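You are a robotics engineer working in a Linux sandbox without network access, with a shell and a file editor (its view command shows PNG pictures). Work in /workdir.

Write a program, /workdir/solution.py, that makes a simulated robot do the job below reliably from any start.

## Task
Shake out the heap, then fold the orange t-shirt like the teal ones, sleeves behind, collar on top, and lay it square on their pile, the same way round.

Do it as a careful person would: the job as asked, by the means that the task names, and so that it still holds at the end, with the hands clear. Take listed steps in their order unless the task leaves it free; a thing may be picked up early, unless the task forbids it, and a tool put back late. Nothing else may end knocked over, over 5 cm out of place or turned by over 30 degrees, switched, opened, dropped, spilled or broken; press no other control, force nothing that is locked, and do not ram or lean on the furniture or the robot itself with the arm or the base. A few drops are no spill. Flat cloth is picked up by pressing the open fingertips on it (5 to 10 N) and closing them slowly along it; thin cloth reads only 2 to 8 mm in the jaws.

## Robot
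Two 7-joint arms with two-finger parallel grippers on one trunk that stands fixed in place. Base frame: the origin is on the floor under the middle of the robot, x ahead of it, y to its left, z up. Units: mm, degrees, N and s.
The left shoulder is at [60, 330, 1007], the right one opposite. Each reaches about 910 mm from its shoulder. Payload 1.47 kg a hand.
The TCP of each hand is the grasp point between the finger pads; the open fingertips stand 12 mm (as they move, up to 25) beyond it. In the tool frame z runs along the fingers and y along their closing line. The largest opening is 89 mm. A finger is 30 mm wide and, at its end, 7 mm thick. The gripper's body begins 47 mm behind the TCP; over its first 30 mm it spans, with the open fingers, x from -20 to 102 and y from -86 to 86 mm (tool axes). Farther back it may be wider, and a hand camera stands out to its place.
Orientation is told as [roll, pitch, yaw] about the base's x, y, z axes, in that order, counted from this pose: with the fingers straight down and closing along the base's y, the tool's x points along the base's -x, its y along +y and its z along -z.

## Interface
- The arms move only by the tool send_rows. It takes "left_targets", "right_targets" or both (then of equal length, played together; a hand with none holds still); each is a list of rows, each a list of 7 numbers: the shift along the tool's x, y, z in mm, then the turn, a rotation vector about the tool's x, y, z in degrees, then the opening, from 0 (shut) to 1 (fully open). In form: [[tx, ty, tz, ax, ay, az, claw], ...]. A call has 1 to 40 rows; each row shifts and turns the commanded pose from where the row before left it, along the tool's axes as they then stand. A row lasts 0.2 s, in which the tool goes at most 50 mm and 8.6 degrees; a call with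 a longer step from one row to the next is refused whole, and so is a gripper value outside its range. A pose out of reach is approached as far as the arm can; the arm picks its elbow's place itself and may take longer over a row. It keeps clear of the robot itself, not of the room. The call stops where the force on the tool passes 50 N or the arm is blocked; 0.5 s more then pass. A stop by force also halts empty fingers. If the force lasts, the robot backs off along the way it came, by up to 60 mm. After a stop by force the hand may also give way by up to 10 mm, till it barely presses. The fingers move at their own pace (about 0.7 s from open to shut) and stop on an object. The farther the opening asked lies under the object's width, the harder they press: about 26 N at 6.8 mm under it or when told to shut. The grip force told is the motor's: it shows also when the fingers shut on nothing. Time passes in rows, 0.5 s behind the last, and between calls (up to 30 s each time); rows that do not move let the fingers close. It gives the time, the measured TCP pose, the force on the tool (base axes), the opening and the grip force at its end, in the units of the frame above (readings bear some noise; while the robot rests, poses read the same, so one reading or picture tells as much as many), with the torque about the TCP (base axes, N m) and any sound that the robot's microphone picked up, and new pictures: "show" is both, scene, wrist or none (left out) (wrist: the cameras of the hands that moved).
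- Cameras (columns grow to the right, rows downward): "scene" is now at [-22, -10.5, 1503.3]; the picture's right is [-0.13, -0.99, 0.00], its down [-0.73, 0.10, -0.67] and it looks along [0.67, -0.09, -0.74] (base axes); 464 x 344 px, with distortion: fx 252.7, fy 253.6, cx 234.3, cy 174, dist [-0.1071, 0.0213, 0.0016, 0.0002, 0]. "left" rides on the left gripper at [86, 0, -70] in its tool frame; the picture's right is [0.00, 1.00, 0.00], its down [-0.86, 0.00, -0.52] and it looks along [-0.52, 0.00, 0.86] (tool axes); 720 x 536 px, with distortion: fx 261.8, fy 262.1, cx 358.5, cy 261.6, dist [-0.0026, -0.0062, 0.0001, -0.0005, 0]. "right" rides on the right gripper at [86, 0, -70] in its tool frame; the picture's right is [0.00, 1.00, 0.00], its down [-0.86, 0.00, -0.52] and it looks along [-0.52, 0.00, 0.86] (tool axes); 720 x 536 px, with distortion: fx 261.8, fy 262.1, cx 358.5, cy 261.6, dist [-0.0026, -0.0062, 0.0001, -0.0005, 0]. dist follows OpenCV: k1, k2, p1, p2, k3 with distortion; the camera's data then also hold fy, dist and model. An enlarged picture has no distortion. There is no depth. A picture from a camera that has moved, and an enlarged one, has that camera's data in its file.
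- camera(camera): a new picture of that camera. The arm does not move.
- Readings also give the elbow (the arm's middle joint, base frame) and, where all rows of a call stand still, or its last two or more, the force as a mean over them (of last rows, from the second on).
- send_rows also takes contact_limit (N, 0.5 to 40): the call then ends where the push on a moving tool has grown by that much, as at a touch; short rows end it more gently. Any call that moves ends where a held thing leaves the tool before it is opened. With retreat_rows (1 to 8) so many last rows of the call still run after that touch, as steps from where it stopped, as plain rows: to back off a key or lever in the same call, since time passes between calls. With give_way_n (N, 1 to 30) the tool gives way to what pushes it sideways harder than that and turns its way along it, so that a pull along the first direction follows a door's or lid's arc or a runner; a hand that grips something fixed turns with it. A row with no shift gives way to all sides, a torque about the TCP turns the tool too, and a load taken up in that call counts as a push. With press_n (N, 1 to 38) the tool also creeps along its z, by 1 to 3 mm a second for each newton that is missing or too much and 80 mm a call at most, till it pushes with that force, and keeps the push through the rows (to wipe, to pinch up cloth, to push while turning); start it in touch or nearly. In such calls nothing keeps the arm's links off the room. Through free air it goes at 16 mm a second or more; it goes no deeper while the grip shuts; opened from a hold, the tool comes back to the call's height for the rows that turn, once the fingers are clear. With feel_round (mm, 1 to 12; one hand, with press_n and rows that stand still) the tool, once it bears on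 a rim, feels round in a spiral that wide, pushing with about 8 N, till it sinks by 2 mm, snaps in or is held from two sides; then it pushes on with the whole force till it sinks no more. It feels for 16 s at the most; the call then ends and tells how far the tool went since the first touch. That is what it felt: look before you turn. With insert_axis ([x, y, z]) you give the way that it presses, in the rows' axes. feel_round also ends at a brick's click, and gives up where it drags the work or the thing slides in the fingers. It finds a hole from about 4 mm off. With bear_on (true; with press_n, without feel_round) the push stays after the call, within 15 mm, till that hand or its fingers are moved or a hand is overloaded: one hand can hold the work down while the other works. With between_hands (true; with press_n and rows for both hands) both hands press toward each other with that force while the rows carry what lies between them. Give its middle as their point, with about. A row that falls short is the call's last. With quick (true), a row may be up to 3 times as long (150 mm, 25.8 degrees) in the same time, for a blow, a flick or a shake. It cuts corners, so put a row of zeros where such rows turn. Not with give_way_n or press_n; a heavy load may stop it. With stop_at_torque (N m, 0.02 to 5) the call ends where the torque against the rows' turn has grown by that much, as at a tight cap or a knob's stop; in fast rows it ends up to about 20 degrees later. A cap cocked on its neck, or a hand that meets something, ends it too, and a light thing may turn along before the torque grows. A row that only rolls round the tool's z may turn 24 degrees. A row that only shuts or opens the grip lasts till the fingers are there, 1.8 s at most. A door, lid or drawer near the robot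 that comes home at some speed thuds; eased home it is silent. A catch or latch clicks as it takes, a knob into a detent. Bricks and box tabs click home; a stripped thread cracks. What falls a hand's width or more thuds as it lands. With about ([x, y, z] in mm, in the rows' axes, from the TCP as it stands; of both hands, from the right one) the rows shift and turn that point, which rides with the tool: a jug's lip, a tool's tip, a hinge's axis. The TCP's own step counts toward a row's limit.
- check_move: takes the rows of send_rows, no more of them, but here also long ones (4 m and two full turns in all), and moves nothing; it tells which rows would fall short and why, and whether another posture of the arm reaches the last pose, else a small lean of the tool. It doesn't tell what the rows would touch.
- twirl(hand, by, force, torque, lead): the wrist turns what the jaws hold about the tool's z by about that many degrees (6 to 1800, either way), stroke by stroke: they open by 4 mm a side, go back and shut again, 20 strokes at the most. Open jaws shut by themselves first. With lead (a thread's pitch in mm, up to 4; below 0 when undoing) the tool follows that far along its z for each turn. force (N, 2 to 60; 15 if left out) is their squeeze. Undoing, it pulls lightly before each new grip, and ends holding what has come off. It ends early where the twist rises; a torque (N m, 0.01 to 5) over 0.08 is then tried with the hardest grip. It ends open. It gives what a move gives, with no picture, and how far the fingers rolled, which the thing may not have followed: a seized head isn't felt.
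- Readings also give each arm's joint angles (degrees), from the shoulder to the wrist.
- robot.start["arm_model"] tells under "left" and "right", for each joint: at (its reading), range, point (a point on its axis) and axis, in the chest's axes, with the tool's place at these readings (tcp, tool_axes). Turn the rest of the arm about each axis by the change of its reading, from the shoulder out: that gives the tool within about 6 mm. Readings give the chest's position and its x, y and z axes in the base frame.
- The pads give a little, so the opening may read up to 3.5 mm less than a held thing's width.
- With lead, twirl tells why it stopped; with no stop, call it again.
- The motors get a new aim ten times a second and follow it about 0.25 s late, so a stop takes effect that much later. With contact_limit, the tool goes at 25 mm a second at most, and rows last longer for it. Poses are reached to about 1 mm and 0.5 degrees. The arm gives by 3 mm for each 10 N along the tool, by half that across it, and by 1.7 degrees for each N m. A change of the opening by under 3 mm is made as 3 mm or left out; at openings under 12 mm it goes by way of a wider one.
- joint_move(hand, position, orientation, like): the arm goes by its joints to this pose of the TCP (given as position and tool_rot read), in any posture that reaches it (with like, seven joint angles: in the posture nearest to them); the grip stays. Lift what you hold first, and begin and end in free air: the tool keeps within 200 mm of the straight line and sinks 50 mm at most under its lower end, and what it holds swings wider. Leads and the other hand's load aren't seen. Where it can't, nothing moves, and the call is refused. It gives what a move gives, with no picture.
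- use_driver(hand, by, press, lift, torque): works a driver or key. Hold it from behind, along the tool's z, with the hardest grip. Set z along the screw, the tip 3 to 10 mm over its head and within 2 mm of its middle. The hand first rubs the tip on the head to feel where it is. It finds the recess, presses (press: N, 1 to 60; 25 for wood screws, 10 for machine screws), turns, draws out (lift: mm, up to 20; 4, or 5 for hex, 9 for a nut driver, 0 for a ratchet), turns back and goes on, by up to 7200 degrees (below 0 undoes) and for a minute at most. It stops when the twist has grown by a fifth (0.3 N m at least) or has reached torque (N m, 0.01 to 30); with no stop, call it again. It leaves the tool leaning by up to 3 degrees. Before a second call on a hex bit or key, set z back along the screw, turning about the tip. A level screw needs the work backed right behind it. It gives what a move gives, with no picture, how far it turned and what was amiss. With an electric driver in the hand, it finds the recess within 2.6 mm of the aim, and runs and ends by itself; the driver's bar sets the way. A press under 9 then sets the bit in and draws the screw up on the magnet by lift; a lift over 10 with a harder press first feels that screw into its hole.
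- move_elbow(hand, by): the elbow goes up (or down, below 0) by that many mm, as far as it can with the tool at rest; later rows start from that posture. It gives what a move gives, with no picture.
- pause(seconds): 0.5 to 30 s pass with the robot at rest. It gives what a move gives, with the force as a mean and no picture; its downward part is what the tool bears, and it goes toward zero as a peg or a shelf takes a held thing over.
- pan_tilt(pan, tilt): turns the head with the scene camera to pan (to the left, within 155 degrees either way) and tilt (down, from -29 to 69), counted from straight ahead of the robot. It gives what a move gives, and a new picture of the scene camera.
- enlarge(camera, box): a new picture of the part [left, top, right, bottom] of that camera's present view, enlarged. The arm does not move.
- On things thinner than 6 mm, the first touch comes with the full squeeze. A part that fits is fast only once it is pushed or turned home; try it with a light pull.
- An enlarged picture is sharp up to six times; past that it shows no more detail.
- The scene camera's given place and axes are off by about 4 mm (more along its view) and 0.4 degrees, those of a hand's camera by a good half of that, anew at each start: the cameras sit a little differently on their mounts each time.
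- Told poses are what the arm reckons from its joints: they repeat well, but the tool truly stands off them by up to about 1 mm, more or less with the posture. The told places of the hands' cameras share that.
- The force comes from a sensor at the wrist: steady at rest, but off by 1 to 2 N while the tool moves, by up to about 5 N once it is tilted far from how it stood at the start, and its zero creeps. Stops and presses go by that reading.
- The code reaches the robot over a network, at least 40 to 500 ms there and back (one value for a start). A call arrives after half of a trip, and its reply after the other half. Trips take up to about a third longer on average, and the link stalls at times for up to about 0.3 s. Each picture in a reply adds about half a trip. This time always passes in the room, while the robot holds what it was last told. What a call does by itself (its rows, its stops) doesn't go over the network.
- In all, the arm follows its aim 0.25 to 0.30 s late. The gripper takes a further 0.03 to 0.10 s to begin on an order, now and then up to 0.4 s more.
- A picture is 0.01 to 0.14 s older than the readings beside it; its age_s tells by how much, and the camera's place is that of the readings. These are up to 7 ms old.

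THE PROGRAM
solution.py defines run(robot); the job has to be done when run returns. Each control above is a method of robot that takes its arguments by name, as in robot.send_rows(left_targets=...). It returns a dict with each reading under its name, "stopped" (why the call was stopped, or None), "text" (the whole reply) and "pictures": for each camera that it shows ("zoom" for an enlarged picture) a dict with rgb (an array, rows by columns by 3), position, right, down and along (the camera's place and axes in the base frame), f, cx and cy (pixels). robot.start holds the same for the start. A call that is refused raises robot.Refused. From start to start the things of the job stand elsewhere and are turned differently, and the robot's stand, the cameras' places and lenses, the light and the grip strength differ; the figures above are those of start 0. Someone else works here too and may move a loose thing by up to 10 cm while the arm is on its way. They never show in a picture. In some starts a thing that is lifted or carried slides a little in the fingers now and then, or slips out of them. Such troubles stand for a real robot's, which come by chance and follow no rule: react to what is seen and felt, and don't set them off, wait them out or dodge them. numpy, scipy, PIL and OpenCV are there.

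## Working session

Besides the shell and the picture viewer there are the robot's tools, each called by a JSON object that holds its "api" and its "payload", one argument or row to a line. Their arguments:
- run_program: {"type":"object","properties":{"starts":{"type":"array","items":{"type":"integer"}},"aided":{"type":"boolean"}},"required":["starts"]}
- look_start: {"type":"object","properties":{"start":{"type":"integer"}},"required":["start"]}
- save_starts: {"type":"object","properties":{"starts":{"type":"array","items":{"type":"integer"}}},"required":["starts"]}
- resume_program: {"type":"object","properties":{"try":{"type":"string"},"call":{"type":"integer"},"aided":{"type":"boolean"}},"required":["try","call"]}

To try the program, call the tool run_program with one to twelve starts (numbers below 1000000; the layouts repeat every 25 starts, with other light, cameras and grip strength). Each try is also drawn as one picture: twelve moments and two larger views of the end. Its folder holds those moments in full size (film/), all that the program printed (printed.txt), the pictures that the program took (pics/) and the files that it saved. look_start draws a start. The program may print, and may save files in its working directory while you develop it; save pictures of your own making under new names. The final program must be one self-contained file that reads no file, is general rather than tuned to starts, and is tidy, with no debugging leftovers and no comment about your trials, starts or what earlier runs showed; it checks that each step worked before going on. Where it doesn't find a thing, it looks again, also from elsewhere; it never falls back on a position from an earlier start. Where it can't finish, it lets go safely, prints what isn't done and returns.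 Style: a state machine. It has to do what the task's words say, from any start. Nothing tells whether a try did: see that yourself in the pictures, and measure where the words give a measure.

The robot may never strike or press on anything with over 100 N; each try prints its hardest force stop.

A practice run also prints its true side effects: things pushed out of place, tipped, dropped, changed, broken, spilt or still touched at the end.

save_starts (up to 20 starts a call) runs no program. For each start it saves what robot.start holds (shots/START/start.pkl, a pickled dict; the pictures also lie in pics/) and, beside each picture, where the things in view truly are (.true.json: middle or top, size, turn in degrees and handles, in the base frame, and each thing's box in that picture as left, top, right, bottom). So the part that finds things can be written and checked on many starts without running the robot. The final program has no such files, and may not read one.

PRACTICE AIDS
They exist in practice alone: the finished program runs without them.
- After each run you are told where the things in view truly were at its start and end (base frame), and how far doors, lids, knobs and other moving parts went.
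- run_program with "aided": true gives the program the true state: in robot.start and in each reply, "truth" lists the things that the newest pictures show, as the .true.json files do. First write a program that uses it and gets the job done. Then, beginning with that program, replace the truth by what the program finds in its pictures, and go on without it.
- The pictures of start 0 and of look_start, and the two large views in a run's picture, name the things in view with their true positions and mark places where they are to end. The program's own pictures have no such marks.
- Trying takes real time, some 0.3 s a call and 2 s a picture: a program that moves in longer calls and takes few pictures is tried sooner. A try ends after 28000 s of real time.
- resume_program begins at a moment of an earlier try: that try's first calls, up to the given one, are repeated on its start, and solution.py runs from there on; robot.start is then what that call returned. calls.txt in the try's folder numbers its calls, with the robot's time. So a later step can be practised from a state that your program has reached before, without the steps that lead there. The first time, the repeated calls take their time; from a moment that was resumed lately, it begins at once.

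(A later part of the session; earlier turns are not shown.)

```bash
cd /workdir; cat dev/v12.py; wc -l dev/core.py solution.py; ls runs | tail -15
```

```text
LIMIT = 330; TRUST = True
ROLLS = [dict(STACK_ROLL=r, dh=dh) for r, dh in ((8, 0), (16, 0), (24, 0), (32, 0), (24, 4), (8, 4))]
SW = [dict(SWING=a, SWING_ROWS=b, SWING_WAIT=c, SWING_DROP=d) for a, b, c, d in ((20, 4, 0, 25), (100, 2, 0, 45), (150, 2, 0, 45), (150, 2, 1, 45), (150, 3, 0, 45), (200, 2, 0, 60), (100, 1, 0, 45), (100, 1, 1, 45))]
LEANS = [dict(LAY_LEAN=a, FULL_REACH=b) for a, b in ((25, 905), (45, 905), (70, 905), (70, 914), (45, 885))]
VARS = {0: dict(trials=ROLLS, HEM_BITE=5.), 8: dict(trials=ROLLS, STACK_INSET=7.), 7: dict(trials=ROLLS, FOLD_SPREAD=-5.), 5: dict(trials=ROLLS, STACK_INSET=7., FOLD_SPREAD=-5., HEM_BITE=5.),
        14: dict(trials=SW), 22: dict(trials=SW, HEM_BITE=5.), 2: dict(trials=SW), 12: dict(trials=SW),
        15: dict(trials=LEANS), 20: dict(trials=LEANS, HEM_BITE=5.), 10: dict(HEM_BITE=2.), 1: dict(STACK_ROLL=26.)}
   985 dev/core.py
  1077 solution.py
  2062 total
011_start5
011_start7
011_start8
012_start0
012_start1
012_start10
012_start12
012_start14
012_start15
012_start2
012_start20
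012_start22
012_start5
012_start7
012_start8
```

```bash
cd /workdir; sed -n 1,520p dev/core.py
```

```text
"""Shake out the orange t-shirt, fold it like the teal ones and lay it on their pile.

The cloth is limp, so every step holds it taut between both hands:
  shake_out  lifts the heap by two far ends, shakes it and draws it out on the table
  spread     does the same by the hem corners: the shirt then lies front up, collar away
  tuck       lifts one side along its fold line and lays it back with the sleeve behind
  stack      lifts the strip at its middle, so that it hangs in half, and lays it on the pile
A look from above follows each step and decides the next. Units: mm, degrees, base frame.
"""
from collections import Counter, namedtuple

import cv2
import numpy as np
from scipy import ndimage
from scipy.spatial.distance import cdist
from scipy.spatial.transform import Rotation

# The robot.
SIDE = {'left': 1, 'right': -1}
SHOULDER = {hand: np.array([60.0, 330.0 * side, 1007.0]) for hand, side in SIDE.items()}
TIP = 25.0              # fingertips beyond the TCP
HAND_LENGTH = 272.0     # wrist joint to fingertips
WRIST_OFFSET = 76.0
ARM_LENGTH = 630.0      # shoulder to wrist joint, nearly straight
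FULL_REACH = 905.0      # shoulder to fingertips, with some freedom left to turn the hand
FARTHEST_PINCH = 870
EMPTY = 0.7             # shut jaws read less than this without cloth

# The shirt.
BODY_WIDTH = 320.0
HEM_GRIP = 295.0        # between the hands, when they hold the hem's corners
HANG_LENGTH = 410.0     # from the pinched hem down to the collar
PRINT_RADIUS = 54.0
PRINT_TO_COLLAR = 165.0
PRINT_TO_HEM = 265.0

# The handling.
PRESS = 7.0             # newtons on the cloth while pinching
BITE = 13.0             # cloth inside the jaws
HANG_X = 620.0
HANG_HEIGHT = 460.0
HEM_INSET = 20.0        # the hem is let go this far from the table's edge
HEM_BITE = 8.0
TAUT = 1.8
THICK = 4.4
HEM_LEAN = 10.0
HEM_SWEEP = 32.0
RIGHT_LIMIT = -240.0    # low hands stay this side of it
FOLD_SPREAD = 0.0       # a fold settles this far outside the line it was pinched on
TUCK_CLAW = 0.35
NEAR_LEAN = 37.0
TUCK_PATH = ((10, 22, 9, 15), (62, 69, 18, 30), (117, 125, 18, 30), (117, 125, 18, 30), (58, 58, 18, 22),
             (22, 20, 18, 16), (5, 7, 6, 10))       # inward, up, pull, step
TUCK_SWEEP = 20.0
STACK_CLAW = 0.45
STACK_INSET = 13.0
STACK_LEAN = 8.0
STACK_ROLL = 20.0
STACK_EXTRA = 14.0
STACK_PULL = 6.0
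STACK_SHORT = 15.0      # the hanging packet reaches this far beyond the leaning fingers
SWING = 120.0
SWING_ROWS = 2
SWING_WAIT = 0
SWING_DROP = 45.0
LAY_LEAN = 45.0
TOLERANCE = 22.0

# Top views cover this part of the room, at one pixel a millimetre.
CORNER = np.array([330, -560])
EXTENT = (700, 1180)

MOST_TRIES = {'survey': 4, 'shake_out': 14, 'spread': 14, 'tuck': 14, 'stack': 6, 'relay': 3, 'recover': 16}


class Trouble(Exception):
    """A step did not go as planned."""


# ---------------------------------------------------------------------------- poses

def unit(angle):
    return np.array([np.cos(np.radians(angle)), np.sin(np.radians(angle))])


def bearing(vector):
    return float(np.degrees(np.arctan2(vector[1], vector[0])))


def across(vector):
    return np.array([-vector[1], vector[0]])


def wrapped(angle, low=-180.0, period=360.0):
    return (angle - low) % period + low


def pose(xy, z, lean=(0, 0), spin=0.0, claw=0.0):
    """Fingertip place, lean of the fingers from straight down, spin and opening.

    At spin 0 the jaws close along y and the hand's camera is on the far side.
    """
    return np.array([xy[0], xy[1], z, lean[0], lean[1], spin, claw], float)


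def shifted(p, by=(0, 0), up=0.0, lean=(0, 0), claw=None):
    return pose(p[:2] + by, p[2] + up, p[3:5] + lean, p[5], p[6] if claw is None else claw)


def axes(p):
    turn = Rotation.from_rotvec([p[4], -p[3], 0], degrees=True) * Rotation.from_euler('z', p[5], degrees=True)
    return turn.as_matrix() @ np.diag([1.0, -1, -1])


def angle_between(a, b):
    return np.degrees(Rotation.from_matrix(a.T @ b).magnitude())


def clearance(p, claw=None):
    """Height of the fingertips' middle above their lowest corner."""
    tool = axes(p)
    return 15 * abs(tool[2, 0]) + (44.5 * (p[6] if claw is None else claw) + 7) * abs(tool[2, 1])


def arm_span(hand, p):
    """Distance from shoulder to wrist that a pose needs."""
    along = axes(p)[:, 2]
    wrist = p[:3] - HAND_LENGTH * along - SHOULDER[hand]
    ahead = wrist @ along
    return np.hypot(ahead, np.sqrt(max(wrist @ wrist - ahead ** 2, 0)) - WRIST_OFFSET)


def first_in_reach(hand, poses, limit=ARM_LENGTH):
    nearest = None
    for p in poses:
        span = arm_span(hand, p)
        if span <= limit:
            return p
        if nearest is None or span < nearest[0]:
            nearest = span, p
    return nearest[1]


def in_reach(hand, p, way=None, limit=ARM_LENGTH):
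    """The pose, with the fingers leaning outward as far as the arm needs."""
    if way is None:
        way = unit(0.6 * bearing(p[:2] - SHOULDER[hand][:2]))
    return first_in_reach(hand, (shifted(p, lean=k * way) for k in range(80)), limit)


def pointing(hand, tip, along, line):
    """A pose with the fingers as near to `along`, and the pinched pleat to `line`, as reach allows."""
    outward = (tip - SHOULDER[hand]) / np.linalg.norm(tip - SHOULDER[hand])

    def blend(share):
        way = (1 - share) * along + share * outward
        lean = unit(bearing(way)) * np.degrees(np.arctan2(np.hypot(way[0], way[1]), -way[2]))
        tool = axes(pose(tip, tip[2], lean))
        return pose(tip, tip[2], lean, bearing([line @ tool[:, 0], -line @ tool[:, 1]]))

    return first_in_reach(hand, map(blend, np.arange(0, 1, 0.02)))


def touching(hand, xy, z, spin, claw, lean=(0, 0)):
    """The pose in which both open fingertips rest on a level surface, either side of xy."""
    way = unit(spin) * np.sign(unit(spin) @ (xy - SHOULDER[hand][:2]))
    p = in_reach(hand, pose(xy, z + 45, lean, spin, claw), way, ARM_LENGTH - 8)
    tool = axes(p)
    p[:2] += 13 * tool[:2, 0] * np.clip(tool[2, 0] * 4, -1, 1)
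    p = in_reach(hand, p, way)
    p[2] = z + clearance(p)
    return p


def abreast(centre, half, z, spins, angle=90.0, lean=(0, 0)):
    """Poses of both hands, `half` either side of a centre; the left one lies toward `angle`."""
    return {hand: in_reach(hand, pose(centre + side * half * unit(angle), z, lean, spins[hand] + angle - 90),
                           limit=ARM_LENGTH - 18)
            for hand, side in SIDE.items()}


# ---------------------------------------------------------------------------- vision

def project(picture, places):
    """Pixel columns and rows of places in the room; negative where the lens does not reach."""
    offset = np.float32(places) - np.float32(picture['position'])
    depth = np.maximum(offset @ np.float32(picture['along']), 1)
    x, y = (offset @ np.float32(picture[axis]) / depth for axis in ('right', 'down'))
    k1, k2, p1, p2, k3 = map(float, picture.get('dist', [0] * 5))
    r = np.minimum(x * x + y * y, 3.5)
    gain = 1 + r * (k1 + r * (k2 + r * k3))
    column = picture['f'] * (x * gain + 2 * p1 * x * y + p2 * (r + 2 * x * x)) + picture['cx']
    row = picture.get('fy', picture['f']) * (y * gain + p1 * (r + 2 * y * y) + 2 * p2 * x * y) + picture['cy']
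    return np.float32(np.where(r < 3.5, column, -9)), np.float32(np.where(r < 3.5, row, -9))


def redraw(pictures, places):
    """Colours of a grid of places; later pictures cover earlier ones, the unseen stays black."""
    rgb = np.zeros(places.shape, np.uint8)
    for picture in pictures:
        column, row = project(picture, places)
        height, width = picture['rgb'].shape[:2]
        seen = (column > 1) & (column < width - 2) & (row > 1) & (row < height - 2)
        rgb[seen] = cv2.remap(np.ascontiguousarray(picture['rgb']), column, row, cv2.INTER_LINEAR)[seen]
    return rgb


def hues(rgb):
    """Log ratios of red to green and of green to blue, which shade hardly changes."""
    level = np.log(cv2.GaussianBlur(np.float32(rgb), (0, 0), 1.2) + 4)
    return level[..., 0] - level[..., 1], level[..., 1] - level[..., 2]


def detail(rgb):
    level = np.log(np.float32(rgb).sum(2) + 12)
    return cv2.GaussianBlur(level, (0, 0), 1.1) - cv2.GaussianBlur(level, (0, 0), 4)


def disc(radius):
    return cv2.getStructuringElement(cv2.MORPH_ELLIPSE, (2 * radius + 1,) * 2)


def opened(mask, radius):
    return cv2.morphologyEx(np.uint8(mask), cv2.MORPH_OPEN, disc(radius)) > 0


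def eroded(mask, radius):
    return cv2.erode(np.uint8(mask), disc(radius)) > 0


def largest_patch(mask, gap):
    mask = cv2.morphologyEx(np.uint8(opened(mask, 2)), cv2.MORPH_CLOSE, disc(gap))
    count, labels, stats, _ = cv2.connectedComponentsWithStats(mask)
    if count < 2:
        return mask > 0
    return ndimage.binary_fill_holes(labels == 1 + np.argmax(stats[1:, cv2.CC_STAT_AREA]))


def points(mask):
    return np.argwhere(mask) + np.float64(CORNER)


def outline(mask):
    contours = cv2.findContours(np.uint8(mask), cv2.RETR_EXTERNAL, cv2.CHAIN_APPROX_NONE)[0]
    return max(contours, key=len)[:, 0, ::-1] + np.float64(CORNER)


def rim_of(mask):
    """The smoothed outline in steps of 2 mm, and its inward normals."""
    rim = ndimage.gaussian_filter1d(outline(mask), 3, axis=0, mode='wrap')
    way = np.r_[0, np.cumsum(np.linalg.norm(np.diff(rim, axis=0), axis=1))]
    rim = np.stack([np.interp(np.arange(0, way[-1], 2), way, column) for column in rim.T], 1)
    heading = ndimage.gaussian_filter1d(rim, 5, axis=0, order=1, mode='wrap')
    return rim, across(heading.T).T / np.linalg.norm(heading, axis=1)[:, None]


def values_at(image, xy):
    """Values of a top view at an array of places."""
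    index = np.float32(np.asarray(xy) - CORNER)
    return ndimage.map_coordinates(np.float32(image), np.moveaxis(index, -1, 0), order=1)


class View:
    """Pictures of one camera as seen from straight above a level plane, with masks by colour."""

    def __init__(self, pictures, z, gap=7):
        x, y = np.indices(EXTENT) + CORNER[:, None, None]
        self.picture = pictures[0]
        self.rgb = redraw(pictures, np.dstack([x, y, np.full(EXTENT, z)]))
        red, yellow = hues(self.rgb)
        lit = self.rgb.max(2) > 28
        brown = lit & (red > 0.05) & (red < 0.55) & (yellow > 0.15)
        if brown.sum() < 2000:
            raise Trouble('the table is not in view')
        self.wood_red = np.median(red[brown])
        red, yellow = red - self.wood_red, yellow - np.median(yellow[brown])
        self.orange = lit & (red > 0.22) & (yellow > -0.1)
        self.teal = lit & (red < -0.55)
        self.wood = lit & (abs(red) < 0.15) & (abs(yellow) < 0.18)
        self.grey = lit & (yellow < -0.18) & ~self.teal
        self.shirt = largest_patch(self.orange, gap)
        self.print = largest_patch(self.shirt & lit & ~self.orange, 6)


class Frame(namedtuple('Frame', 'origin along')):
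    """Coordinates on the table: u runs along a shirt toward its collar, v to the left of that."""

    def at(self, u, v):
        return self.origin + np.multiply.outer(u, self.along) + np.multiply.outer(v, across(self.along))

    def sample(self, mask, us, vs):
        return values_at(mask, self.at(*np.meshgrid(us, vs, indexing='ij')))

    def sides(self, mask, us):
        """Lowest and highest v of the mask at each u."""
        vs = np.arange(-280.0, 281)
        return self.limits(self.sample(mask, us, vs) > 0.5, vs)

    def ends(self, mask, vs):
        """Lowest and highest u of the mask at each v."""
        us = np.arange(-350.0, 501)
        return self.limits(self.sample(mask, us, vs).T > 0.5, us)

    @staticmethod
    def limits(lines, steps):
        hit = lines.any(1)
        return np.where(hit, steps[lines.argmax(1)], 0), np.where(hit, steps[::-1][lines[:, ::-1].argmax(1)], 0)

    def centred(self, mask, us):
        """The frame, moved onto the line midway between the mask's sides."""
        low, high = self.sides(mask, us)
        even = abs(high - low - np.median(high - low)) < 10
        if even.sum() < 8:
            return self
        slope, offset = np.polyfit(us[even], (low + high)[even] / 2, 1)
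        return Frame(self.at(0, offset), unit(bearing(self.along) + np.degrees(np.arctan(slope))))


Pile = namedtuple('Pile', 'frame length width')
Hem = namedtuple('Hem', 'corners inward')
Hanging = namedtuple('Hanging', 'depth middle print_seen')


def surface_height(first, second, mask, heights):
    """The height at which the masked texture of a top view agrees best between two pictures."""
    xy = points(mask)
    xy = xy[::len(xy) // 20000 + 1]
    if len(xy) < 1000:
        raise Trouble('too little is in view to tell its height')
    textures = [(picture, np.clip(detail(picture['rgb']), -0.06, 0.06)) for picture in (first, second)]

    def agreement(z):
        places = np.c_[xy, np.full(len(xy), z)][None]
        a, b = (cv2.remap(texture, *project(picture, places), cv2.INTER_LINEAR)[0] for picture, texture in textures)
        return a @ b / np.sqrt((a @ a) * (b @ b) + 1e-9)

    return float(max(heights, key=agreement))


def find_pile(view, collar_way=None):
    """The teal pile. Its collar shows as the strongest texture, unless its rough way is given."""
    mask = largest_patch(view.teal, 4)
    if mask.sum() < 15000:
        return None
    centre, _, angle = cv2.minAreaRect(np.float32(outline(mask)))
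    if collar_way is None:
        inner = eroded(mask, 12)
        texture = cv2.GaussianBlur(abs(detail(view.rgb)) * inner, (0, 0), 4)
        collar_way = points(texture > np.percentile(texture[inner], 90)).mean(0) - centre
    along = max((unit(angle + 90 * k) for k in range(4)), key=lambda way: way @ collar_way)
    us = np.arange(-80.0, 71, 5)
    frame = Frame(np.array(centre), along).centred(mask, us)
    low, high = frame.sides(mask, us)
    near, far = frame.ends(mask, np.arange(-70.0, 71, 2))
    near, far = np.median(near), far.max()
    return Pile(Frame(frame.at((near + far) / 2, 0), frame.along), far - near, np.percentile(high - low, 80))


def find_hem(view, expected):
    """Places to pinch at the ends of a straight edge that a single stitch line runs along; else None."""
    rim, inward = rim_of(view.shirt)
    depths = np.arange(-2.0, 30)
    level = values_at(np.log(np.float32(view.rgb).sum(2) + 12), rim + depths[:, None, None] * inward)
    level = ndimage.gaussian_filter(level, (0.6, 2.5), mode=('nearest', 'wrap'))
    dip = np.min([np.roll(level, k, 0) for k in (-6, -5, -4, -3, 3, 4)], 0) - level
    weight = np.interp(depths, (3, 4, 9, 19, 23), (0, 0.5, 1, 1, 0))
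    stitch = (np.clip((dip - 0.03) / 0.05, 0, 1) * weight[:, None]).max(0)
    before, after = rim - np.roll(rim, 9, 0), np.roll(rim, -9, 0) - rim
    bend = wrapped(np.degrees(np.arctan2(*after.T[::-1]) - np.arctan2(*before.T[::-1])))
    corner = np.clip(bend / 75, -0.3, 1) + bend / 2000
    total = np.cumsum(np.r_[0, np.tile(stitch - np.maximum(-bend - 20, 0) / 6, 2)])
    first, count = np.meshgrid(np.arange(len(rim)), np.arange(120, 171), indexing='ij')
    last = (first + count) % len(rim)
    chord = np.linalg.norm(rim[last] - rim[first], axis=2)
    score = ((total[first + count] - total[first]) / 155 + 0.2 * (corner[first] + corner[last])
             - 1.5 * (1 - chord / (2 * count)) - np.maximum(chord - BODY_WIDTH + 4, 0) / 100)
    if expected is not None:
        score += 0.35 * (np.linalg.norm((rim[first] + rim[last]) / 2 - expected, axis=2) < 55)
    best = np.unravel_index(score.argmax(), score.shape)
    if score[best] < 0.78:
        return None
    first, last = first[best], last[best]
    way = unit(bearing(across(rim[last] - rim[first])))
    return Hem([rim[index % len(rim)] + HEM_BITE * way for index in (first + 8, last - 8)], way)


def find_front(view, along, folded_width):
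    """The middle line of a shirt lying front up, roughly `along`, with its origin at the print; else None."""
    if view.print.sum() < 0.7 * np.pi * PRINT_RADIUS ** 2:
        return None
    centre = points(view.print).mean(0)
    frame = Frame(centre, along)
    vs, us = np.arange(25.0, 71), np.arange(-230.0, -110, 10)
    for _ in range(3):
        necks = []
        for side in (1, -1):
            far = frame.ends(view.shirt, side * vs)[1]
            necks.append(frame.at(far.max(), side * vs[far > far.max() - 2].mean()))
        collar, waist = np.mean(necks, 0), centre
        if abs(np.linalg.norm(collar - centre) - PRINT_TO_COLLAR) > 25:
            return None
        edges = np.median(frame.sides(view.shirt, us), axis=1)
        if edges[1] - edges[0] > 0.7 * folded_width:
            halves = np.where(abs(edges) > (BODY_WIDTH + folded_width) / 4, BODY_WIDTH, folded_width) / 2
            waist = frame.at(us.mean(), np.mean(edges - halves * (-1, 1)))
        along = unit(bearing(collar - waist))
        frame = Frame(collar + along * ((centre - collar) @ along), along)
    return frame


def find_ends(view, allowed, side):
    """Places to pinch at the outline's two farthest points, or at its far point and one side's near corner."""
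    rim = outline(view.shirt)[::2]
    rim = rim[values_at(allowed, rim) > 0.5]
    if len(rim) < 10:
        raise Trouble('no edge of the shirt can be reached')
    if side is None:
        distances = cdist(rim, rim)
        ends = rim[list(np.unravel_index(distances.argmax(), distances.shape))]
    else:
        far = rim[rim[:, 0].argmax()]
        side = side or np.sign(rim[:, 1].min() + rim[:, 1].max() - 2 * far[1])
        ends = far, rim[(rim @ (-0.6, side)).argmax()]
    cloth = points(view.shirt)
    return [cloth[np.linalg.norm(cloth - end, axis=1) < 32].mean(0) for end in ends]


def find_hanging(picture, table, hands):
    """What the head sees of the shirt below the hands, whose middle is given."""
    below, y = np.mgrid[0:int(hands[2] - table):2, -300:300:2]
    places = np.dstack([np.full(y.shape, hands[0] + 10), hands[1] + y, hands[2] - below])
    orange = hues(redraw([picture], places))[0] - View([picture], table).wood_red > 0.33
    cloth = largest_patch(orange, 2)
    if cloth.sum() < 3000:
        raise Trouble('no shirt hangs from the hands')
    body = cloth & (below > 120)
    front = (cloth & ~orange)[np.hypot(below - PRINT_TO_HEM + 15, y) < PRINT_RADIUS + 30]
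    return Hanging(np.percentile(below[cloth], 99), y[body].mean() if body.any() else 0.0, front.mean() > 0.1)


# ---------------------------------------------------------------------------- motion

class Arms:
    """Moves the hands through poses and keeps watch on what they hold."""

    def __init__(self, robot):
        self.robot = robot
        self.reading = robot.start
        self.aim = {}
        self.holding = {}       # hand: the pose in which it pinched

    def rotation(self, hand):
        turn = Rotation.from_euler('xyz', self.reading[hand + '_tool_rot'], degrees=True)
        return turn.as_matrix() @ np.diag([-1.0, 1, -1])

    def tip(self, hand):
        return self.reading[hand + '_position'] + TIP * self.rotation(hand)[:, 2]

    def poses(self, hands=SIDE):
        return {hand: np.r_[self.tip(hand), self.aim[hand][3:]] for hand in hands}

    def half_gap(self):
        return np.linalg.norm(self.tip('left') - self.tip('right')) / 2

    def unfold(self, z):
        """Brings each arm into its working posture, elbow up and camera on the far side."""
        for hand in ('right', 'left'):
            place = [540, 230 * SIDE[hand], z]
            self.reading = self.robot.joint_move(hand=hand, position=place, orientation=[0, 0, 180],
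                                                 like=[12, 10, 5, 115, 0, 50, 15])
            if self.reading['stopped']:
                raise Trouble(self.reading['stopped'])
            self.aim[hand] = pose(place, z - TIP, claw=1)

    def raise_elbows(self):
        for hand in SIDE:
            if self.reading[hand + '_elbow'][1] * SIDE[hand] > SHOULDER['left'][1] + 10:
                self.reading = self.robot.move_elbow(hand=hand, by=60)

    def plan(self, legs):
        """Cuts legs into rows of poses. A leg maps hands to poses and may name a 'step' or 'rows'."""
        current = self.poses([hand for hand in SIDE if any(hand in leg for leg in legs)])
        path = []
        for leg in legs:
            goal = {hand: in_reach(hand, leg[hand]) if hand in leg else p for hand, p in current.items()}
            count = leg.get('rows', 1)
            for hand in goal:
                change = goal[hand] - current[hand]
                lean, spin = np.hypot(change[3], change[4]), abs(change[5])
                length = np.linalg.norm(change[:3]) + TIP * np.radians(lean)
                turn = 1.03 * np.hypot(lean, spin) + 0.3 * min(lean, spin)
                count = max(count, int(np.ceil(length / leg.get('step', 48))), int(np.ceil(turn / 8.3)))
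            for share in np.arange(1, count + 1) / count:
                path.append({hand: in_reach(hand, p + share * (goal[hand] - p), limit=ARM_LENGTH + 6)
                             for hand, p in current.items()})
            current = goal
        return path

    def rows(self, hand, poses, speed):
        place, tool = np.array(self.reading[hand + '_position'], float), self.rotation(hand)
        if angle_between(tool, axes(self.aim[hand])) < 1:
            tool = axes(self.aim[hand])
        rows = []
        for p in poses:
            shift = tool.T @ (p[:3] - TIP * axes(p)[:, 2] - place)
            turn = Rotation.from_matrix(tool.T @ axes(p)).as_rotvec(degrees=True)
            shift *= min(1, 49.8 * speed / (np.linalg.norm(shift) + 1e-9))
            turn *= min(1, 8.55 * speed / (np.linalg.norm(turn) + 1e-9))
            rows.append([*map(float, shift), *map(float, turn), float(np.clip(p[6], 0, 1))])
            place, tool = place + tool @ shift, tool @ Rotation.from_rotvec(turn, degrees=True).as_matrix()
        return rows

    def miss(self, row):
        return max(np.linalg.norm(p[:3] - self.tip(hand)) + 2 * angle_between(self.rotation(hand), axes(p))
                   for hand, p in row.items())

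    def move(self, *legs, show='none', **options):
        """Plays the legs; a row that falls short is skipped, a few times. Returns the pictures."""
        path = self.plan(legs)
        for _ in range(5 + len(path) // 40):
```

```bash
cd /workdir; sed -n 520,1100p dev/core.py
```

```text
        for _ in range(5 + len(path) // 40):
            part = path[:40]
            targets = {hand + '_targets': self.rows(hand, [row[hand] for row in part], 3 if 'quick' in options else 1)
                       for hand in part[0]}
            self.reading = self.robot.send_rows(**targets, show=show, **options)
            misses = [self.miss(row) for row in part]
            last = len(part) - 1 if misses[-1] < 12 and not self.reading['stopped'] else int(np.argmin(misses))
            self.aim.update(part[last])
            path = path[last + 1:]
            self.check_grips()
            if self.reading['stopped'] and 'contact_limit' not in options:
                raise Trouble(self.reading['stopped'])
            if self.reading['stopped'] or not path:
                return self.reading['pictures']
        raise Trouble('the arms cannot go that way')

    def check_grips(self):
        empty = [hand for hand in self.holding if self.reading[hand + '_opening'] < EMPTY]
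        for hand in empty:
            del self.holding[hand]
        if empty:
            raise Trouble('no cloth in the %s hand' % ' and '.join(empty))

    def pinch(self, grips, drifts):
        """Presses the open fingertips on the cloth and closes them, drifting along the closing line."""
        self.move(*({hand: shifted(p, up=up) for hand, p in grips.items()} | {'rows': rows}
                    for up, rows in ((20, 1), (8, 2))))
        resting = {hand: self.reading[hand + '_ft_force'][2] for hand in grips}
        for _ in range(8):
            rows = {hand + '_targets': [[0, 0, 0, 0, 0, 0, float(p[6])]] * 3 for hand, p in grips.items()}
            self.reading = self.robot.send_rows(**rows, press_n=PRESS)
            if all(self.reading[hand + '_ft_force'][2] > min(resting[hand], 0) + 0.4 * PRESS for hand in grips):
                break
        else:
            raise Trouble('the fingers found nothing to press on')
        rows = {}
        for hand, p in grips.items():
            step = axes(p).T @ np.r_[drifts[hand], 0] / 5
            rows[hand + '_targets'] = [[*map(float, step), 0, 0, 0, float(p[6] * share)]
                                       for share in (0.8, 0.6, 0.4, 0.2, 0)]
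            self.aim[hand] = shifted(p, claw=0)
        self.reading = self.robot.send_rows(**rows, press_n=PRESS)
        self.holding.update(self.poses(grips))
        self.check_grips()

    def release(self, sweep, claw=0.3):
        """Opens the holding hands and strokes the pinched edge down along `sweep` before they rise."""
        poses, self.holding = self.poses(self.holding), {}
        way = unit(bearing(sweep))
        self.move(*({hand: shifted(p, by, up, claw=claw) for hand, p in poses.items()} | pace
                    for by, up, pace in ((5 * way, 2, {'rows': 3}), (sweep, 3, {'step': 10}), (sweep, 90, {}))))


# ---------------------------------------------------------------------------- the job

class Job:
    """The state machine: each state is a method that returns the next one."""

    def __init__(self, robot):
        self.robot = robot
        self.arms = Arms(robot)
        self.tries = Counter()
        self.table = min(robot.start[hand + '_position'][2] for hand in SIDE) - 290    # until it is measured
        self.table_felt = False
        self.edge = self.lane = self.obstacles = None
        self.pile = self.pile_top = None
        self.view = self.hem = self.front = self.side = None
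        self.hem_place = self.fresh_side = None
        self.shaken = self.turned = False
        self.spreads = 0
        self.tucks = Counter()
        self.missing = 'the shirt is not shaken out, folded or on the pile'

    def run(self):
        state = self.survey
        while state:
            name = state.__name__
            self.tries[name] += 1
            if self.tries[name] > MOST_TRIES.get(name, np.inf):
                state = self.give_up
                continue
            try:
                state = state()
            except (Trouble, self.robot.Refused) as trouble:
                print('%s: %s' % (name, trouble))
                state = self.recover if self.pile else self.survey

    # -- states

    def survey(self):
        """Finds the table, the pile and a free lane to work in, from two viewpoints."""
        self.arms.unfold(self.table + 240)
        aside = 90 * (self.tries['survey'] - 1)
        overview = self.pictures_from((610, 50 + aside), 410, 18)
        rough = View(overview, self.table)
        teal = largest_patch(rough.teal, 4)
        if teal.sum() < 15000:
            raise Trouble('the teal pile is not in view')
        closeup = self.pictures_from(0.92 * points(teal).mean(0) + 0.08 * overview[0]['position'][:2] - (40, 0), 290, 18)
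        bare = eroded(rough.wood & View(closeup, self.table).wood, 15)
        self.table = surface_height(overview[0], closeup[0], bare, self.table + np.arange(-100, 100, 2))
        top = eroded(largest_patch(View(closeup, self.table + 40).teal, 4), 12)
        self.pile_top = surface_height(overview[0], closeup[0], top, self.table + np.arange(5, 150)) + 4
        self.view = View(overview, self.table + 3)
        self.map_table()
        self.pile = find_pile(View(closeup, self.pile_top - 15))
        if not self.pile:
            raise Trouble('the teal pile is not in view')
        return self.shake_out if self.view.shirt.sum() > 8000 else self.look

    def look(self):
        """Looks at the shirt from above and chooses what it needs next."""
        for aside in (0, 200, -120):
            self.view = View(self.pictures_from((610, 50 + aside), 410, 18), self.table + 3)
            if self.view.shirt.sum() > 8000:
                break
        else:
            print('The orange shirt is nowhere on the table.')
            return self.give_up
        if not self.shaken:
            return self.shake_out
        self.front = find_front(self.view, unit(0), self.pile.width)
        if self.front and self.lies_ready():
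            if self.spreads:
                self.arms.unfold(self.table + 220)
            self.spreads = 0
            return self.choose_fold()
        self.tucks.clear()
        self.hem, self.hem_place = find_hem(self.view, self.hem_place), None
        if self.hem and self.spreads < 4:
            return self.spread
        return self.shake_out

    def shake_out(self):
        """Takes two ends of the heap, shakes it and draws it out, so that the hem comes to show."""
        allowed = ~cv2.dilate(np.uint8(self.obstacles), disc(30)).astype(bool)
        allowed[:int(self.edge) + 8 - CORNER[0]] = allowed[FARTHEST_PINCH - CORNER[0]:] = False
        far, other = find_ends(self.view, allowed, self.fresh_side)
        fresh = 0 if self.fresh_side is None else np.sign(far[1] - other[1])
        self.fresh_side, self.turned, self.spreads = None, False, 0
        self.take_ends(dict(zip(SIDE, sorted((far, other), key=lambda end: -end[1]))))
        if not self.table_felt:
            felt = min(p[2] - clearance(p) for p in self.arms.holding.values()) - 3
            error = float(np.clip(felt - self.table, -25, 15))
            self.table, self.pile_top, self.table_felt = self.table + error, self.pile_top + error, True
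        spins = dict.fromkeys(SIDE, 0)
        half, hanging = self.lift_and_shake(spins)
        self.shaken = True
        self.missing = 'the shirt is shaken out, but not folded or on the pile'
        self.draw_out(half, spins, hanging, self.edge + 30, 8)
        self.fresh_side = fresh
        return self.look

    def spread(self):
        """Hangs the shirt from its hem corners and lays it flat, or turns it if its front faces the robot."""
        corners, inward = np.maximum(self.hem.corners, (self.edge + 12, -np.inf)), self.hem.inward
        right, left = sorted(corners, key=lambda corner: -corner[0] if self.turned else corner[1])
        spin = wrapped(bearing(inward) + 90, -60, 180)
        self.fresh_side, self.turned, self.spreads = None, False, self.spreads + 1
        self.take({hand: touching(hand, corner, self.surface(corner), spin, 0.35, self.lean_past(corner, other))
                   for hand, corner, other in (('left', left, right), ('right', right, left))}, drift=15 * inward)
        spins = dict.fromkeys(SIDE, 90 * np.sign(spin + wrapped(90 - bearing(left - right))))
        half, hanging = self.lift_and_shake(spins)
        if abs(2 * half - HEM_GRIP) > 35 or hanging.depth < HANG_LENGTH - 45:
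            print('spread: the shirt does not hang from both hem corners')
            self.draw_out(half, spins, hanging, self.edge + 30, 8)
            self.fresh_side, self.spreads = 0, self.spreads + 1
        elif hanging.print_seen:
            self.turn(half, spins)
        else:
            self.draw_out(half, spins, Hanging(HANG_LENGTH, 0, False), self.edge + HEM_INSET, HEM_SWEEP)
            self.hem_place = np.array([self.edge, self.lane])
        return self.look

    def tuck(self):
        """Peels one side up along its fold line and lays it back on top of the hanging sleeve."""
        front, side, shirt = self.front, self.side, self.view.shirt
        out = side * across(front.along)
        far, near = ('left', 'right')[::side]
        line = side * (self.pile.width / 2 - FOLD_SPREAD)
        hem, shoulder = (np.median(end) for end in front.ends(shirt, line + np.arange(-8.0, 9)))
        low_end = front.at(hem + 17, line)
        low_end += front.along * max(0, self.edge + 14 - low_end[0])
        spin = bearing(front.along)
        self.take({far: touching(far, front.at(shoulder - 22, line) + 3 * out, self.table, spin, TUCK_CLAW),
                   near: touching(near, low_end + 3 * out, self.table, spin, TUCK_CLAW, NEAR_LEAN * front.along)},
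                  drift=-7 * out)
        held = self.arms.poses()
        self.tucks[side] += 1
        self.arms.move(*({hand: shifted(p, front.along * pull * (0.5 if hand == far else -0.5) - out * inward, up)
                          for hand, p in held.items()} | {'step': step}
                         for inward, up, pull, step in TUCK_PATH))
        self.arms.release(TUCK_SWEEP * out)
        return self.look

    def stack(self):
        """Lifts the strip at the line that halves it and lays the hanging packet on the pile."""
        front, shirt = self.front, self.view.shirt
        length = self.pile.length + STACK_EXTRA
        self.take_fold(front, shirt, front.ends(shirt, np.arange(-70.0, 71, 2))[1].max() - length - 4, self.table)
        held = self.arms.poses()
        self.missing = 'the shirt is not folded on the pile'
        self.arms.move(*({hand: shifted(p, front.along * ahead + across(front.along) * SIDE[hand] * STACK_PULL / 2, up,
                                        -across(front.along) * SIDE[hand] * (STACK_ROLL - STACK_LEAN) * min(up / 140, 1))
                          for hand, p in held.items()} | {'step': 30}
                         for ahead, up in ((10, 35), (60, 140), (100, 240), (60, self.pile_top - self.table + 280))))
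        self.lay_on_pile()
        return self.inspect

    def inspect(self):
        """Measures the packet against the pile."""
        frame, length, width = self.pile
        self.view = view = View(self.pictures_from(frame.origin - (40, 0), 290, 18), self.pile_top + 12, gap=35)
        low, high = frame.sides(view.shirt, np.arange(-0.4 * length, 0.33 * length, 4))
        near, far = frame.ends(view.shirt, np.arange(-0.37 * width, 0.37 * width, 4))
        errors = np.r_[low + width / 2, high - width / 2, near + length / 2, far.max() - length / 2]
        self.front = front = find_front(view, frame.along, width)
        if front and abs(errors).max() < TOLERANCE and front.along @ frame.along > np.cos(np.radians(12)):
            print('The shirt lies folded on the pile, within %.0f mm of its edges.' % abs(errors).max())
            return self.finish
        self.missing = 'the shirt is not square on the pile (%.0f mm off)' % abs(errors).max()
        return self.give_up

    def recover(self):
        """Puts down what is still held: where it was pinched, or drawn out along the lane."""
        arms = self.arms
        arms.raise_elbows()
        poses = arms.poses()
        free = {hand: shifted(p, up=max(0, self.table + 130 - p[2]), claw=0.4)
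                for hand, p in poses.items() if hand not in arms.holding}
        if free:
            arms.move(free, {hand: self.parked(hand) for hand in free})
        if any(np.linalg.norm(poses[hand][:3] - p[:3]) > 210 for hand, p in arms.holding.items()):
            half = min(arms.half_gap(), 200) * (len(arms.holding) - 1)
            high = self.table + HANG_HEIGHT + 40
            arms.move({hand: shifted(poses[hand], up=max(0, high - 100 - poses[hand][2])) for hand in arms.holding},
                      *({hand: pose((x, self.lane + SIDE[hand] * half), z, spin=poses[hand][5]) for hand in arms.holding}
                        | {'step': 38} for x, z in ((HANG_X, high), (850, high - 30), (self.edge + 40, self.table + 15))))
            self.fresh_side = None
        elif arms.holding:
            arms.move({hand: shifted(p, up=8) for hand, p in arms.holding.items()} | {'step': 25})
        if arms.holding:
            arms.release(-8 * unit(0), claw=0.45)
        return self.look

    def give_up(self):
        """Lets go and reports what is left undone."""
        print('Not done: %s.' % self.missing)
        self.arms.holding = {}
        try:
            self.arms.move({hand: shifted(p, up=2, claw=0.6) for hand, p in self.arms.poses(self.arms.aim).items()})
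            self.finish()
        except (Trouble, self.robot.Refused) as trouble:
            print('The hands could not be drawn back: %s' % trouble)

    def finish(self):
        self.arms.move({hand: shifted(p, up=max(0, self.table + 160 - p[2]))
                        for hand, p in self.arms.poses(self.arms.aim).items()})

    # -- seeing

    def parked(self, hand):
        return pose((530, 210 * SIDE[hand]), self.table + 170, claw=0.4)

    def pictures_from(self, xy, height, lean):
        """A wide and an enlarged picture from the left hand, with the right one out of the way."""
        poses = self.arms.poses()
        near = min(SIDE, key=lambda hand: poses[hand][0])
        legs = [{'left': pose(xy, self.table + height, (lean, 0), claw=1), 'right': self.parked('right')}]
        if abs(poses['left'][1] - poses['right'][1]) < 120:
            legs.insert(0, {hand: pose(p[:2] + (0, 200 * SIDE[hand] * (hand == near)), max(p[2], self.table + 150),
                                       (p[3], 0), p[5], p[6]) for hand, p in poses.items()})
        elif poses['right'][1] > 100:
            legs.insert(0, {'right': pose((520, 20), self.table + 200, spin=poses['right'][5] / 2, claw=0.4)})
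        wide = self.arms.move(*legs, show='wrist')['left']
        return [wide, self.robot.enlarge(camera='left', box=[130, 0, 590, 342])['pictures']['zoom']]

    def map_table(self):
        """Finds the table's near edge, what stands on it, and the middle of the free lane."""
        view = self.view
        top = opened(view.wood | view.shirt, 8)[:, -150 - CORNER[1]:150 - CORNER[1]]
        self.edge = float(np.median(top.argmax(0)) + CORNER[0])
        self.obstacles = opened(view.grey & ~view.shirt, 5)
        self.obstacles[:int(self.edge) + 200 - CORNER[0]] = False
        taken = points(self.obstacles | opened(view.teal, 5))
        taken = taken[taken[:, 0] < self.edge + 470, 1]
        self.lane = float(np.clip((taken[taken > 0].min(initial=300) + taken[taken < 0].max(initial=-300)) / 2, 0, 10))

    def surface(self, xy):
        """Height of what lies under a place: the pile or the table."""
        frame, length, width = self.pile
        offset = xy - frame.origin
        on_pile = abs(offset @ frame.along) < length / 2 + 15 and abs(offset @ across(frame.along)) < width / 2 + 15
        return self.pile_top if on_pile else self.table

    def clear_spin(self, hand, xy):
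        """The spin that keeps the hand's knuckles and camera off the things that stand around."""
        body = np.array([(x, y) for x in (-20, 20) for y in (-72, 72)] + [(x, y) for x in (60, 105) for y in (-25, 25)])
        spins = [-SIDE[hand] * spin for spin in (0, 30, 60, 90)]
        return min(spins, key=lambda spin: values_at(self.obstacles, Frame(xy, unit(spin)).at(*body.T)).sum())

    @staticmethod
    def lean_past(place, other):
        """The nearer of two hands in line leans its wrist back, away from the other arm."""
        return (NEAR_LEAN, 0) if other[0] - place[0] > 200 else (0, 0)

    def lies_ready(self):
        """Whether the shirt lies at full length, in the lane, collar away from the robot."""
        front = self.front
        hem = np.median(front.ends(self.view.shirt, np.arange(-60.0, 61, 5))[0])
        low, high = front.sides(self.view.shirt, np.arange(hem + 40, -40, 10))
        widths = [np.median(edge * side) > 130 or self.tucks[side] for side, edge in ((-1, low), (1, high))]
        return (abs(hem + PRINT_TO_HEM) < 35 and all(widths) and abs(bearing(front.along)) < 10
                and abs(front.origin[1] - self.lane) < 50 and abs(front.origin[0] - PRINT_TO_HEM - self.edge) < 45)

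    def choose_fold(self):
        edges = self.front.sides(self.view.shirt, np.arange(20 - PRINT_TO_HEM, PRINT_TO_COLLAR, 4))
        for self.side, edge in zip((-1, 1), edges):
            if (edge * self.side).max() > self.pile.width / 2 + 16 and self.tucks[self.side] < 2:
                return self.tuck
        return self.stack

    def still_there(self, picture, xy):
        """Whether a hand's camera sees the cloth round xy as the last look did."""
        view = View([picture], self.table + 3)
        around = xy + np.mgrid[-45:46:3, -45:46:3].reshape(2, -1).T
        known = values_at(view.orange | view.wood, around) > 0.9
        changed = abs(values_at(view.orange, around) - values_at(self.view.orange, around)) > 0.5
        return known.mean() < 0.25 or changed[known].mean() < 0.25

    # -- handling

    def take(self, grips, drift=None, hover=65):
        """Hovers over the grips, makes sure the cloth has not been moved, and pinches it."""
        above = {hand: shifted(p, up=hover) for hand, p in grips.items()}
        legs = [above]
        if len(grips) == 2:
            gap = grips['left'][:2] - grips['right'][:2]
            near = 'left' if gap[0] < 0 else 'right'
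            if abs(gap[0]) > abs(gap[1]):
                legs.insert(0, above | {near: shifted(above[near], (0, 190 * SIDE[near]), 40)})
            elif gap[1] < 240:
                legs.insert(0, {hand: shifted(p, (0, 60 * SIDE[hand]), 30) for hand, p in above.items()})
        pictures = self.arms.move(*legs, show='wrist')
        if not all(self.still_there(pictures[hand], p[:2]) for hand, p in grips.items()):
            raise Trouble('the shirt has been moved')
        self.arms.pinch(grips, {hand: 7 * SIDE[hand] * -across(unit(p[5])) if drift is None else drift
                                for hand, p in grips.items()})

    def take_ends(self, ends):
        """Pinches two ends; if they lie too close for that, the first is drawn aside before the second."""
        doubt = 0 if self.table_felt else 12
        grips = {hand: touching(hand, end, self.surface(end) + doubt, self.clear_spin(hand, end), 0.42)
                 for hand, end in ends.items()}
        if ends['left'][1] - ends['right'][1] > 230:
            self.take(grips, hover=130)
            return
        first, second = ('right', 'left') if ends['left'][1] > 0 else ('left', 'right')
        side = SIDE[first]
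        self.arms.move({second: pose((540, side * min(side * ends[first][1] - 300, -210)), self.table + 200, claw=0.42)})
        self.take({first: grips[first]}, hover=130)
        held = self.arms.poses()[first]
        way = unit(side * np.clip(abs(bearing(ends[first] - ends[second])), 70, 110))
        place = np.maximum(ends[second] + 215 * way, (self.edge + 20, -np.inf))
        height = max(held[2], self.surface(place)) + 28
        self.arms.move({first: pose(held, height, held[3:5], held[5])}, {first: pose(place, height)})
        self.take({second: grips[second]}, hover=130)

    def take_fold(self, front, shirt, u, z):
        """Pinches a strip or packet near both its sides at u, with pleats that run across it."""
        edges = [np.median(edge) for edge in front.sides(shirt, u + np.arange(-5.0, 25))]
        self.take({hand: touching(hand, front.at(u, edges[side > 0] - STACK_INSET * side), z,
                                  bearing(front.along) + 90 * side, STACK_CLAW, -STACK_LEAN * side * across(front.along))
                   for hand, side in SIDE.items()}, drift=7 * front.along, hover=90)

    def lift_and_shake(self, spins):
        """Lifts the shirt clear, draws it taut and shakes it. Returns half the hands' gap and the sight."""
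        arms = self.arms
        held = arms.poses()
        start, gap = (held['left'][:2] + held['right'][:2]) / 2, held['left'][:2] - held['right'][:2]
        centre, z = np.array([HANG_X, 0]), self.table + HANG_HEIGHT
        half, angle = max(0.45 * np.linalg.norm(gap), 105), wrapped(bearing(gap), -90)
        arms.move({hand: shifted(p, up=40) for hand, p in held.items()},
                  *(abreast(start + share * (centre - start), half, z - lower, spins, angle + share * (90 - angle))
                    for share, lower in ((0.2, 230), (0.6, 90), (1, 0))))
        arms.move({hand: shifted(p, (0, SIDE[hand] * (285 - half))) for hand, p in arms.poses().items()} | {'step': 5},
                  contact_limit=TAUT)
        half = arms.half_gap() - 1.5 * TAUT
        top = abreast(centre, half, z + 80, spins)
        bottom = {hand: shifted(p, up=-100) for hand, p in top.items()}
        arms.move(top)
        pictures = arms.move(*(leg | {'step': 140} for leg in (bottom, bottom, top, top, bottom, bottom)),
                             quick=True, show='scene')
        return half, find_hanging(pictures['scene'], self.table, np.r_[centre, z - 20])

    def draw_out(self, half, spins, hanging, x_end, sweep):
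        """Lowers the hanging shirt while drawing it toward the robot, and lets go at x_end, clear of the pile."""
        depth, y = np.clip(hanging.depth, 220, HANG_LENGTH), self.lane - np.clip(hanging.middle, -50, 50)
        frame, length, width = self.pile
        left = min(y + half, frame.at(np.array([-length, length]) / 2, -width / 2)[:, 1].min() - 40)
        right = max(left - 2 * half, RIGHT_LIMIT)
        y_end, half_end = (left + right) / 2, (left - right) / 2
        last = abreast(np.array([x_end, y_end]), half_end, self.table + 30, spins, lean=(HEM_LEAN, 0))
        for p in last.values():
            p[2] = self.table + 5 + clearance(p, 0.3)
        first = np.array([min(x_end + depth + 15, 895), y, self.table + depth + 15, half])
        legs = []
        for share in (0, 0, 1 / 3, 2 / 3, 1):
            x, y, z, half = first + share * (np.array([x_end + 35, y_end, last['left'][2] + 22, half_end]) - first)
            legs.append(abreast(np.array([x, y]), half, z, spins, lean=(HEM_LEAN * share, 0)) | {'step': 38 if share else 48})
        self.arms.move(*legs, last | {'step': 20})
        self.arms.release(-sweep * unit(0))

    def turn(self, half, spins):
        """Lays the hem down a quarter turn round, so that the hands can swap corners and turn it on."""
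        x = self.edge + 45 + half
        spins = dict.fromkeys(SIDE, 90)
        legs = [abreast(np.array([x, self.lane + y]), half, self.table + up, spins, angle, lean)
                for y, up, angle, lean in ((60, 390, 45, (0, 0)), (120, 220, 0, (15, 0)), (-15, 45, 0, (20, 0)),
                                           (-45, 30, 0, (20, 0)))]
        for p in legs[-1].values():
            p[2] = self.table + 5 + clearance(p, 0.3)
        self.arms.move(*legs[:2], legs[2] | {'step': 35}, legs[3] | {'step': 18})
        self.arms.release(HEM_SWEEP * unit(-90))
        self.turned, self.hem_place = True, np.array([x, self.lane - 65])

    def over_pile(self, half, u, z, lean, roll):
        """Poses that hold the packet's fold over the pile, as near to u as the right arm reaches."""
        frame = self.pile.frame
        while np.linalg.norm(np.r_[frame.at(u, -half), z] - SHOULDER['right']) > FULL_REACH and u > -200:
            u -= 1
        ahead, left = np.r_[frame.along, 0], np.r_[across(frame.along), 0]
        along = Rotation.from_rotvec(-lean * left, degrees=True).apply((0, 0, -1))
        return {hand: pointing(hand, np.r_[frame.at(u, side * half), z],
                               *Rotation.from_rotvec(-side * roll * ahead, degrees=True).apply([along, side * left]))
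                for hand, side in SIDE.items()}

    def lower_packet(self, half):
        arms, frame, length = self.arms, self.pile.frame, self.pile.length
        high = self.pile_top + length + STACK_EXTRA - BITE
        out = self.over_pile(half, length / 2 - STACK_SHORT, high + 22, LAY_LEAN, STACK_ROLL)
        first, last = (out['right'][:2] - frame.origin) @ frame.along, BITE - length / 2
        ready = {hand: shifted(p, -SWING * frame.along) for hand, p in out.items()}
        arms.move(ready | {'step': 25}, ready | {'rows': 4})
        legs = [out | {'rows': SWING_ROWS, 'step': 150}] + [out] * SWING_WAIT
        for share, step in ((0, 60), (0.2, 25), (0.5, 22), (0.85, 20)):
            z = high + 22 - SWING_DROP + share * (self.pile_top + 4 + SWING_DROP - high)
            legs.append(self.over_pile(half, first + share * (last - first), z, LAY_LEAN + (35 - LAY_LEAN) * share,
                                       STACK_ROLL + (STACK_LEAN - STACK_ROLL) * share ** 2) | {'step': step})
        arms.move(*legs, self.over_pile(half, last, self.pile_top + 17, 35, STACK_LEAN) | {'step': 10}, quick=True)

    def lay_on_pile(self):
        """Touches the collar down at the pile's collar end and draws the fold back to its other end."""
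        arms, half, length = self.arms, self.arms.half_gap(), self.pile.length
        above = self.over_pile(half, -length / 2 - 30, self.pile_top + length + 55, 20, STACK_ROLL)
        picture = arms.move(above | {'step': 35}, show='wrist')['left']
        seen = find_pile(View([picture], self.pile_top - 15), self.pile.frame.along)
        if seen and abs(seen.length - length) + abs(seen.width - self.pile.width) < 25:
            if np.linalg.norm(seen.frame.at(100, 0) - self.pile.frame.at(100, 0)) > 15:
                self.pile = self.pile._replace(frame=seen.frame)
        self.lower_packet(half)
        arms.release(-45 * self.pile.frame.along, claw=0.35)


def run(robot):
    Job(robot).run()
```

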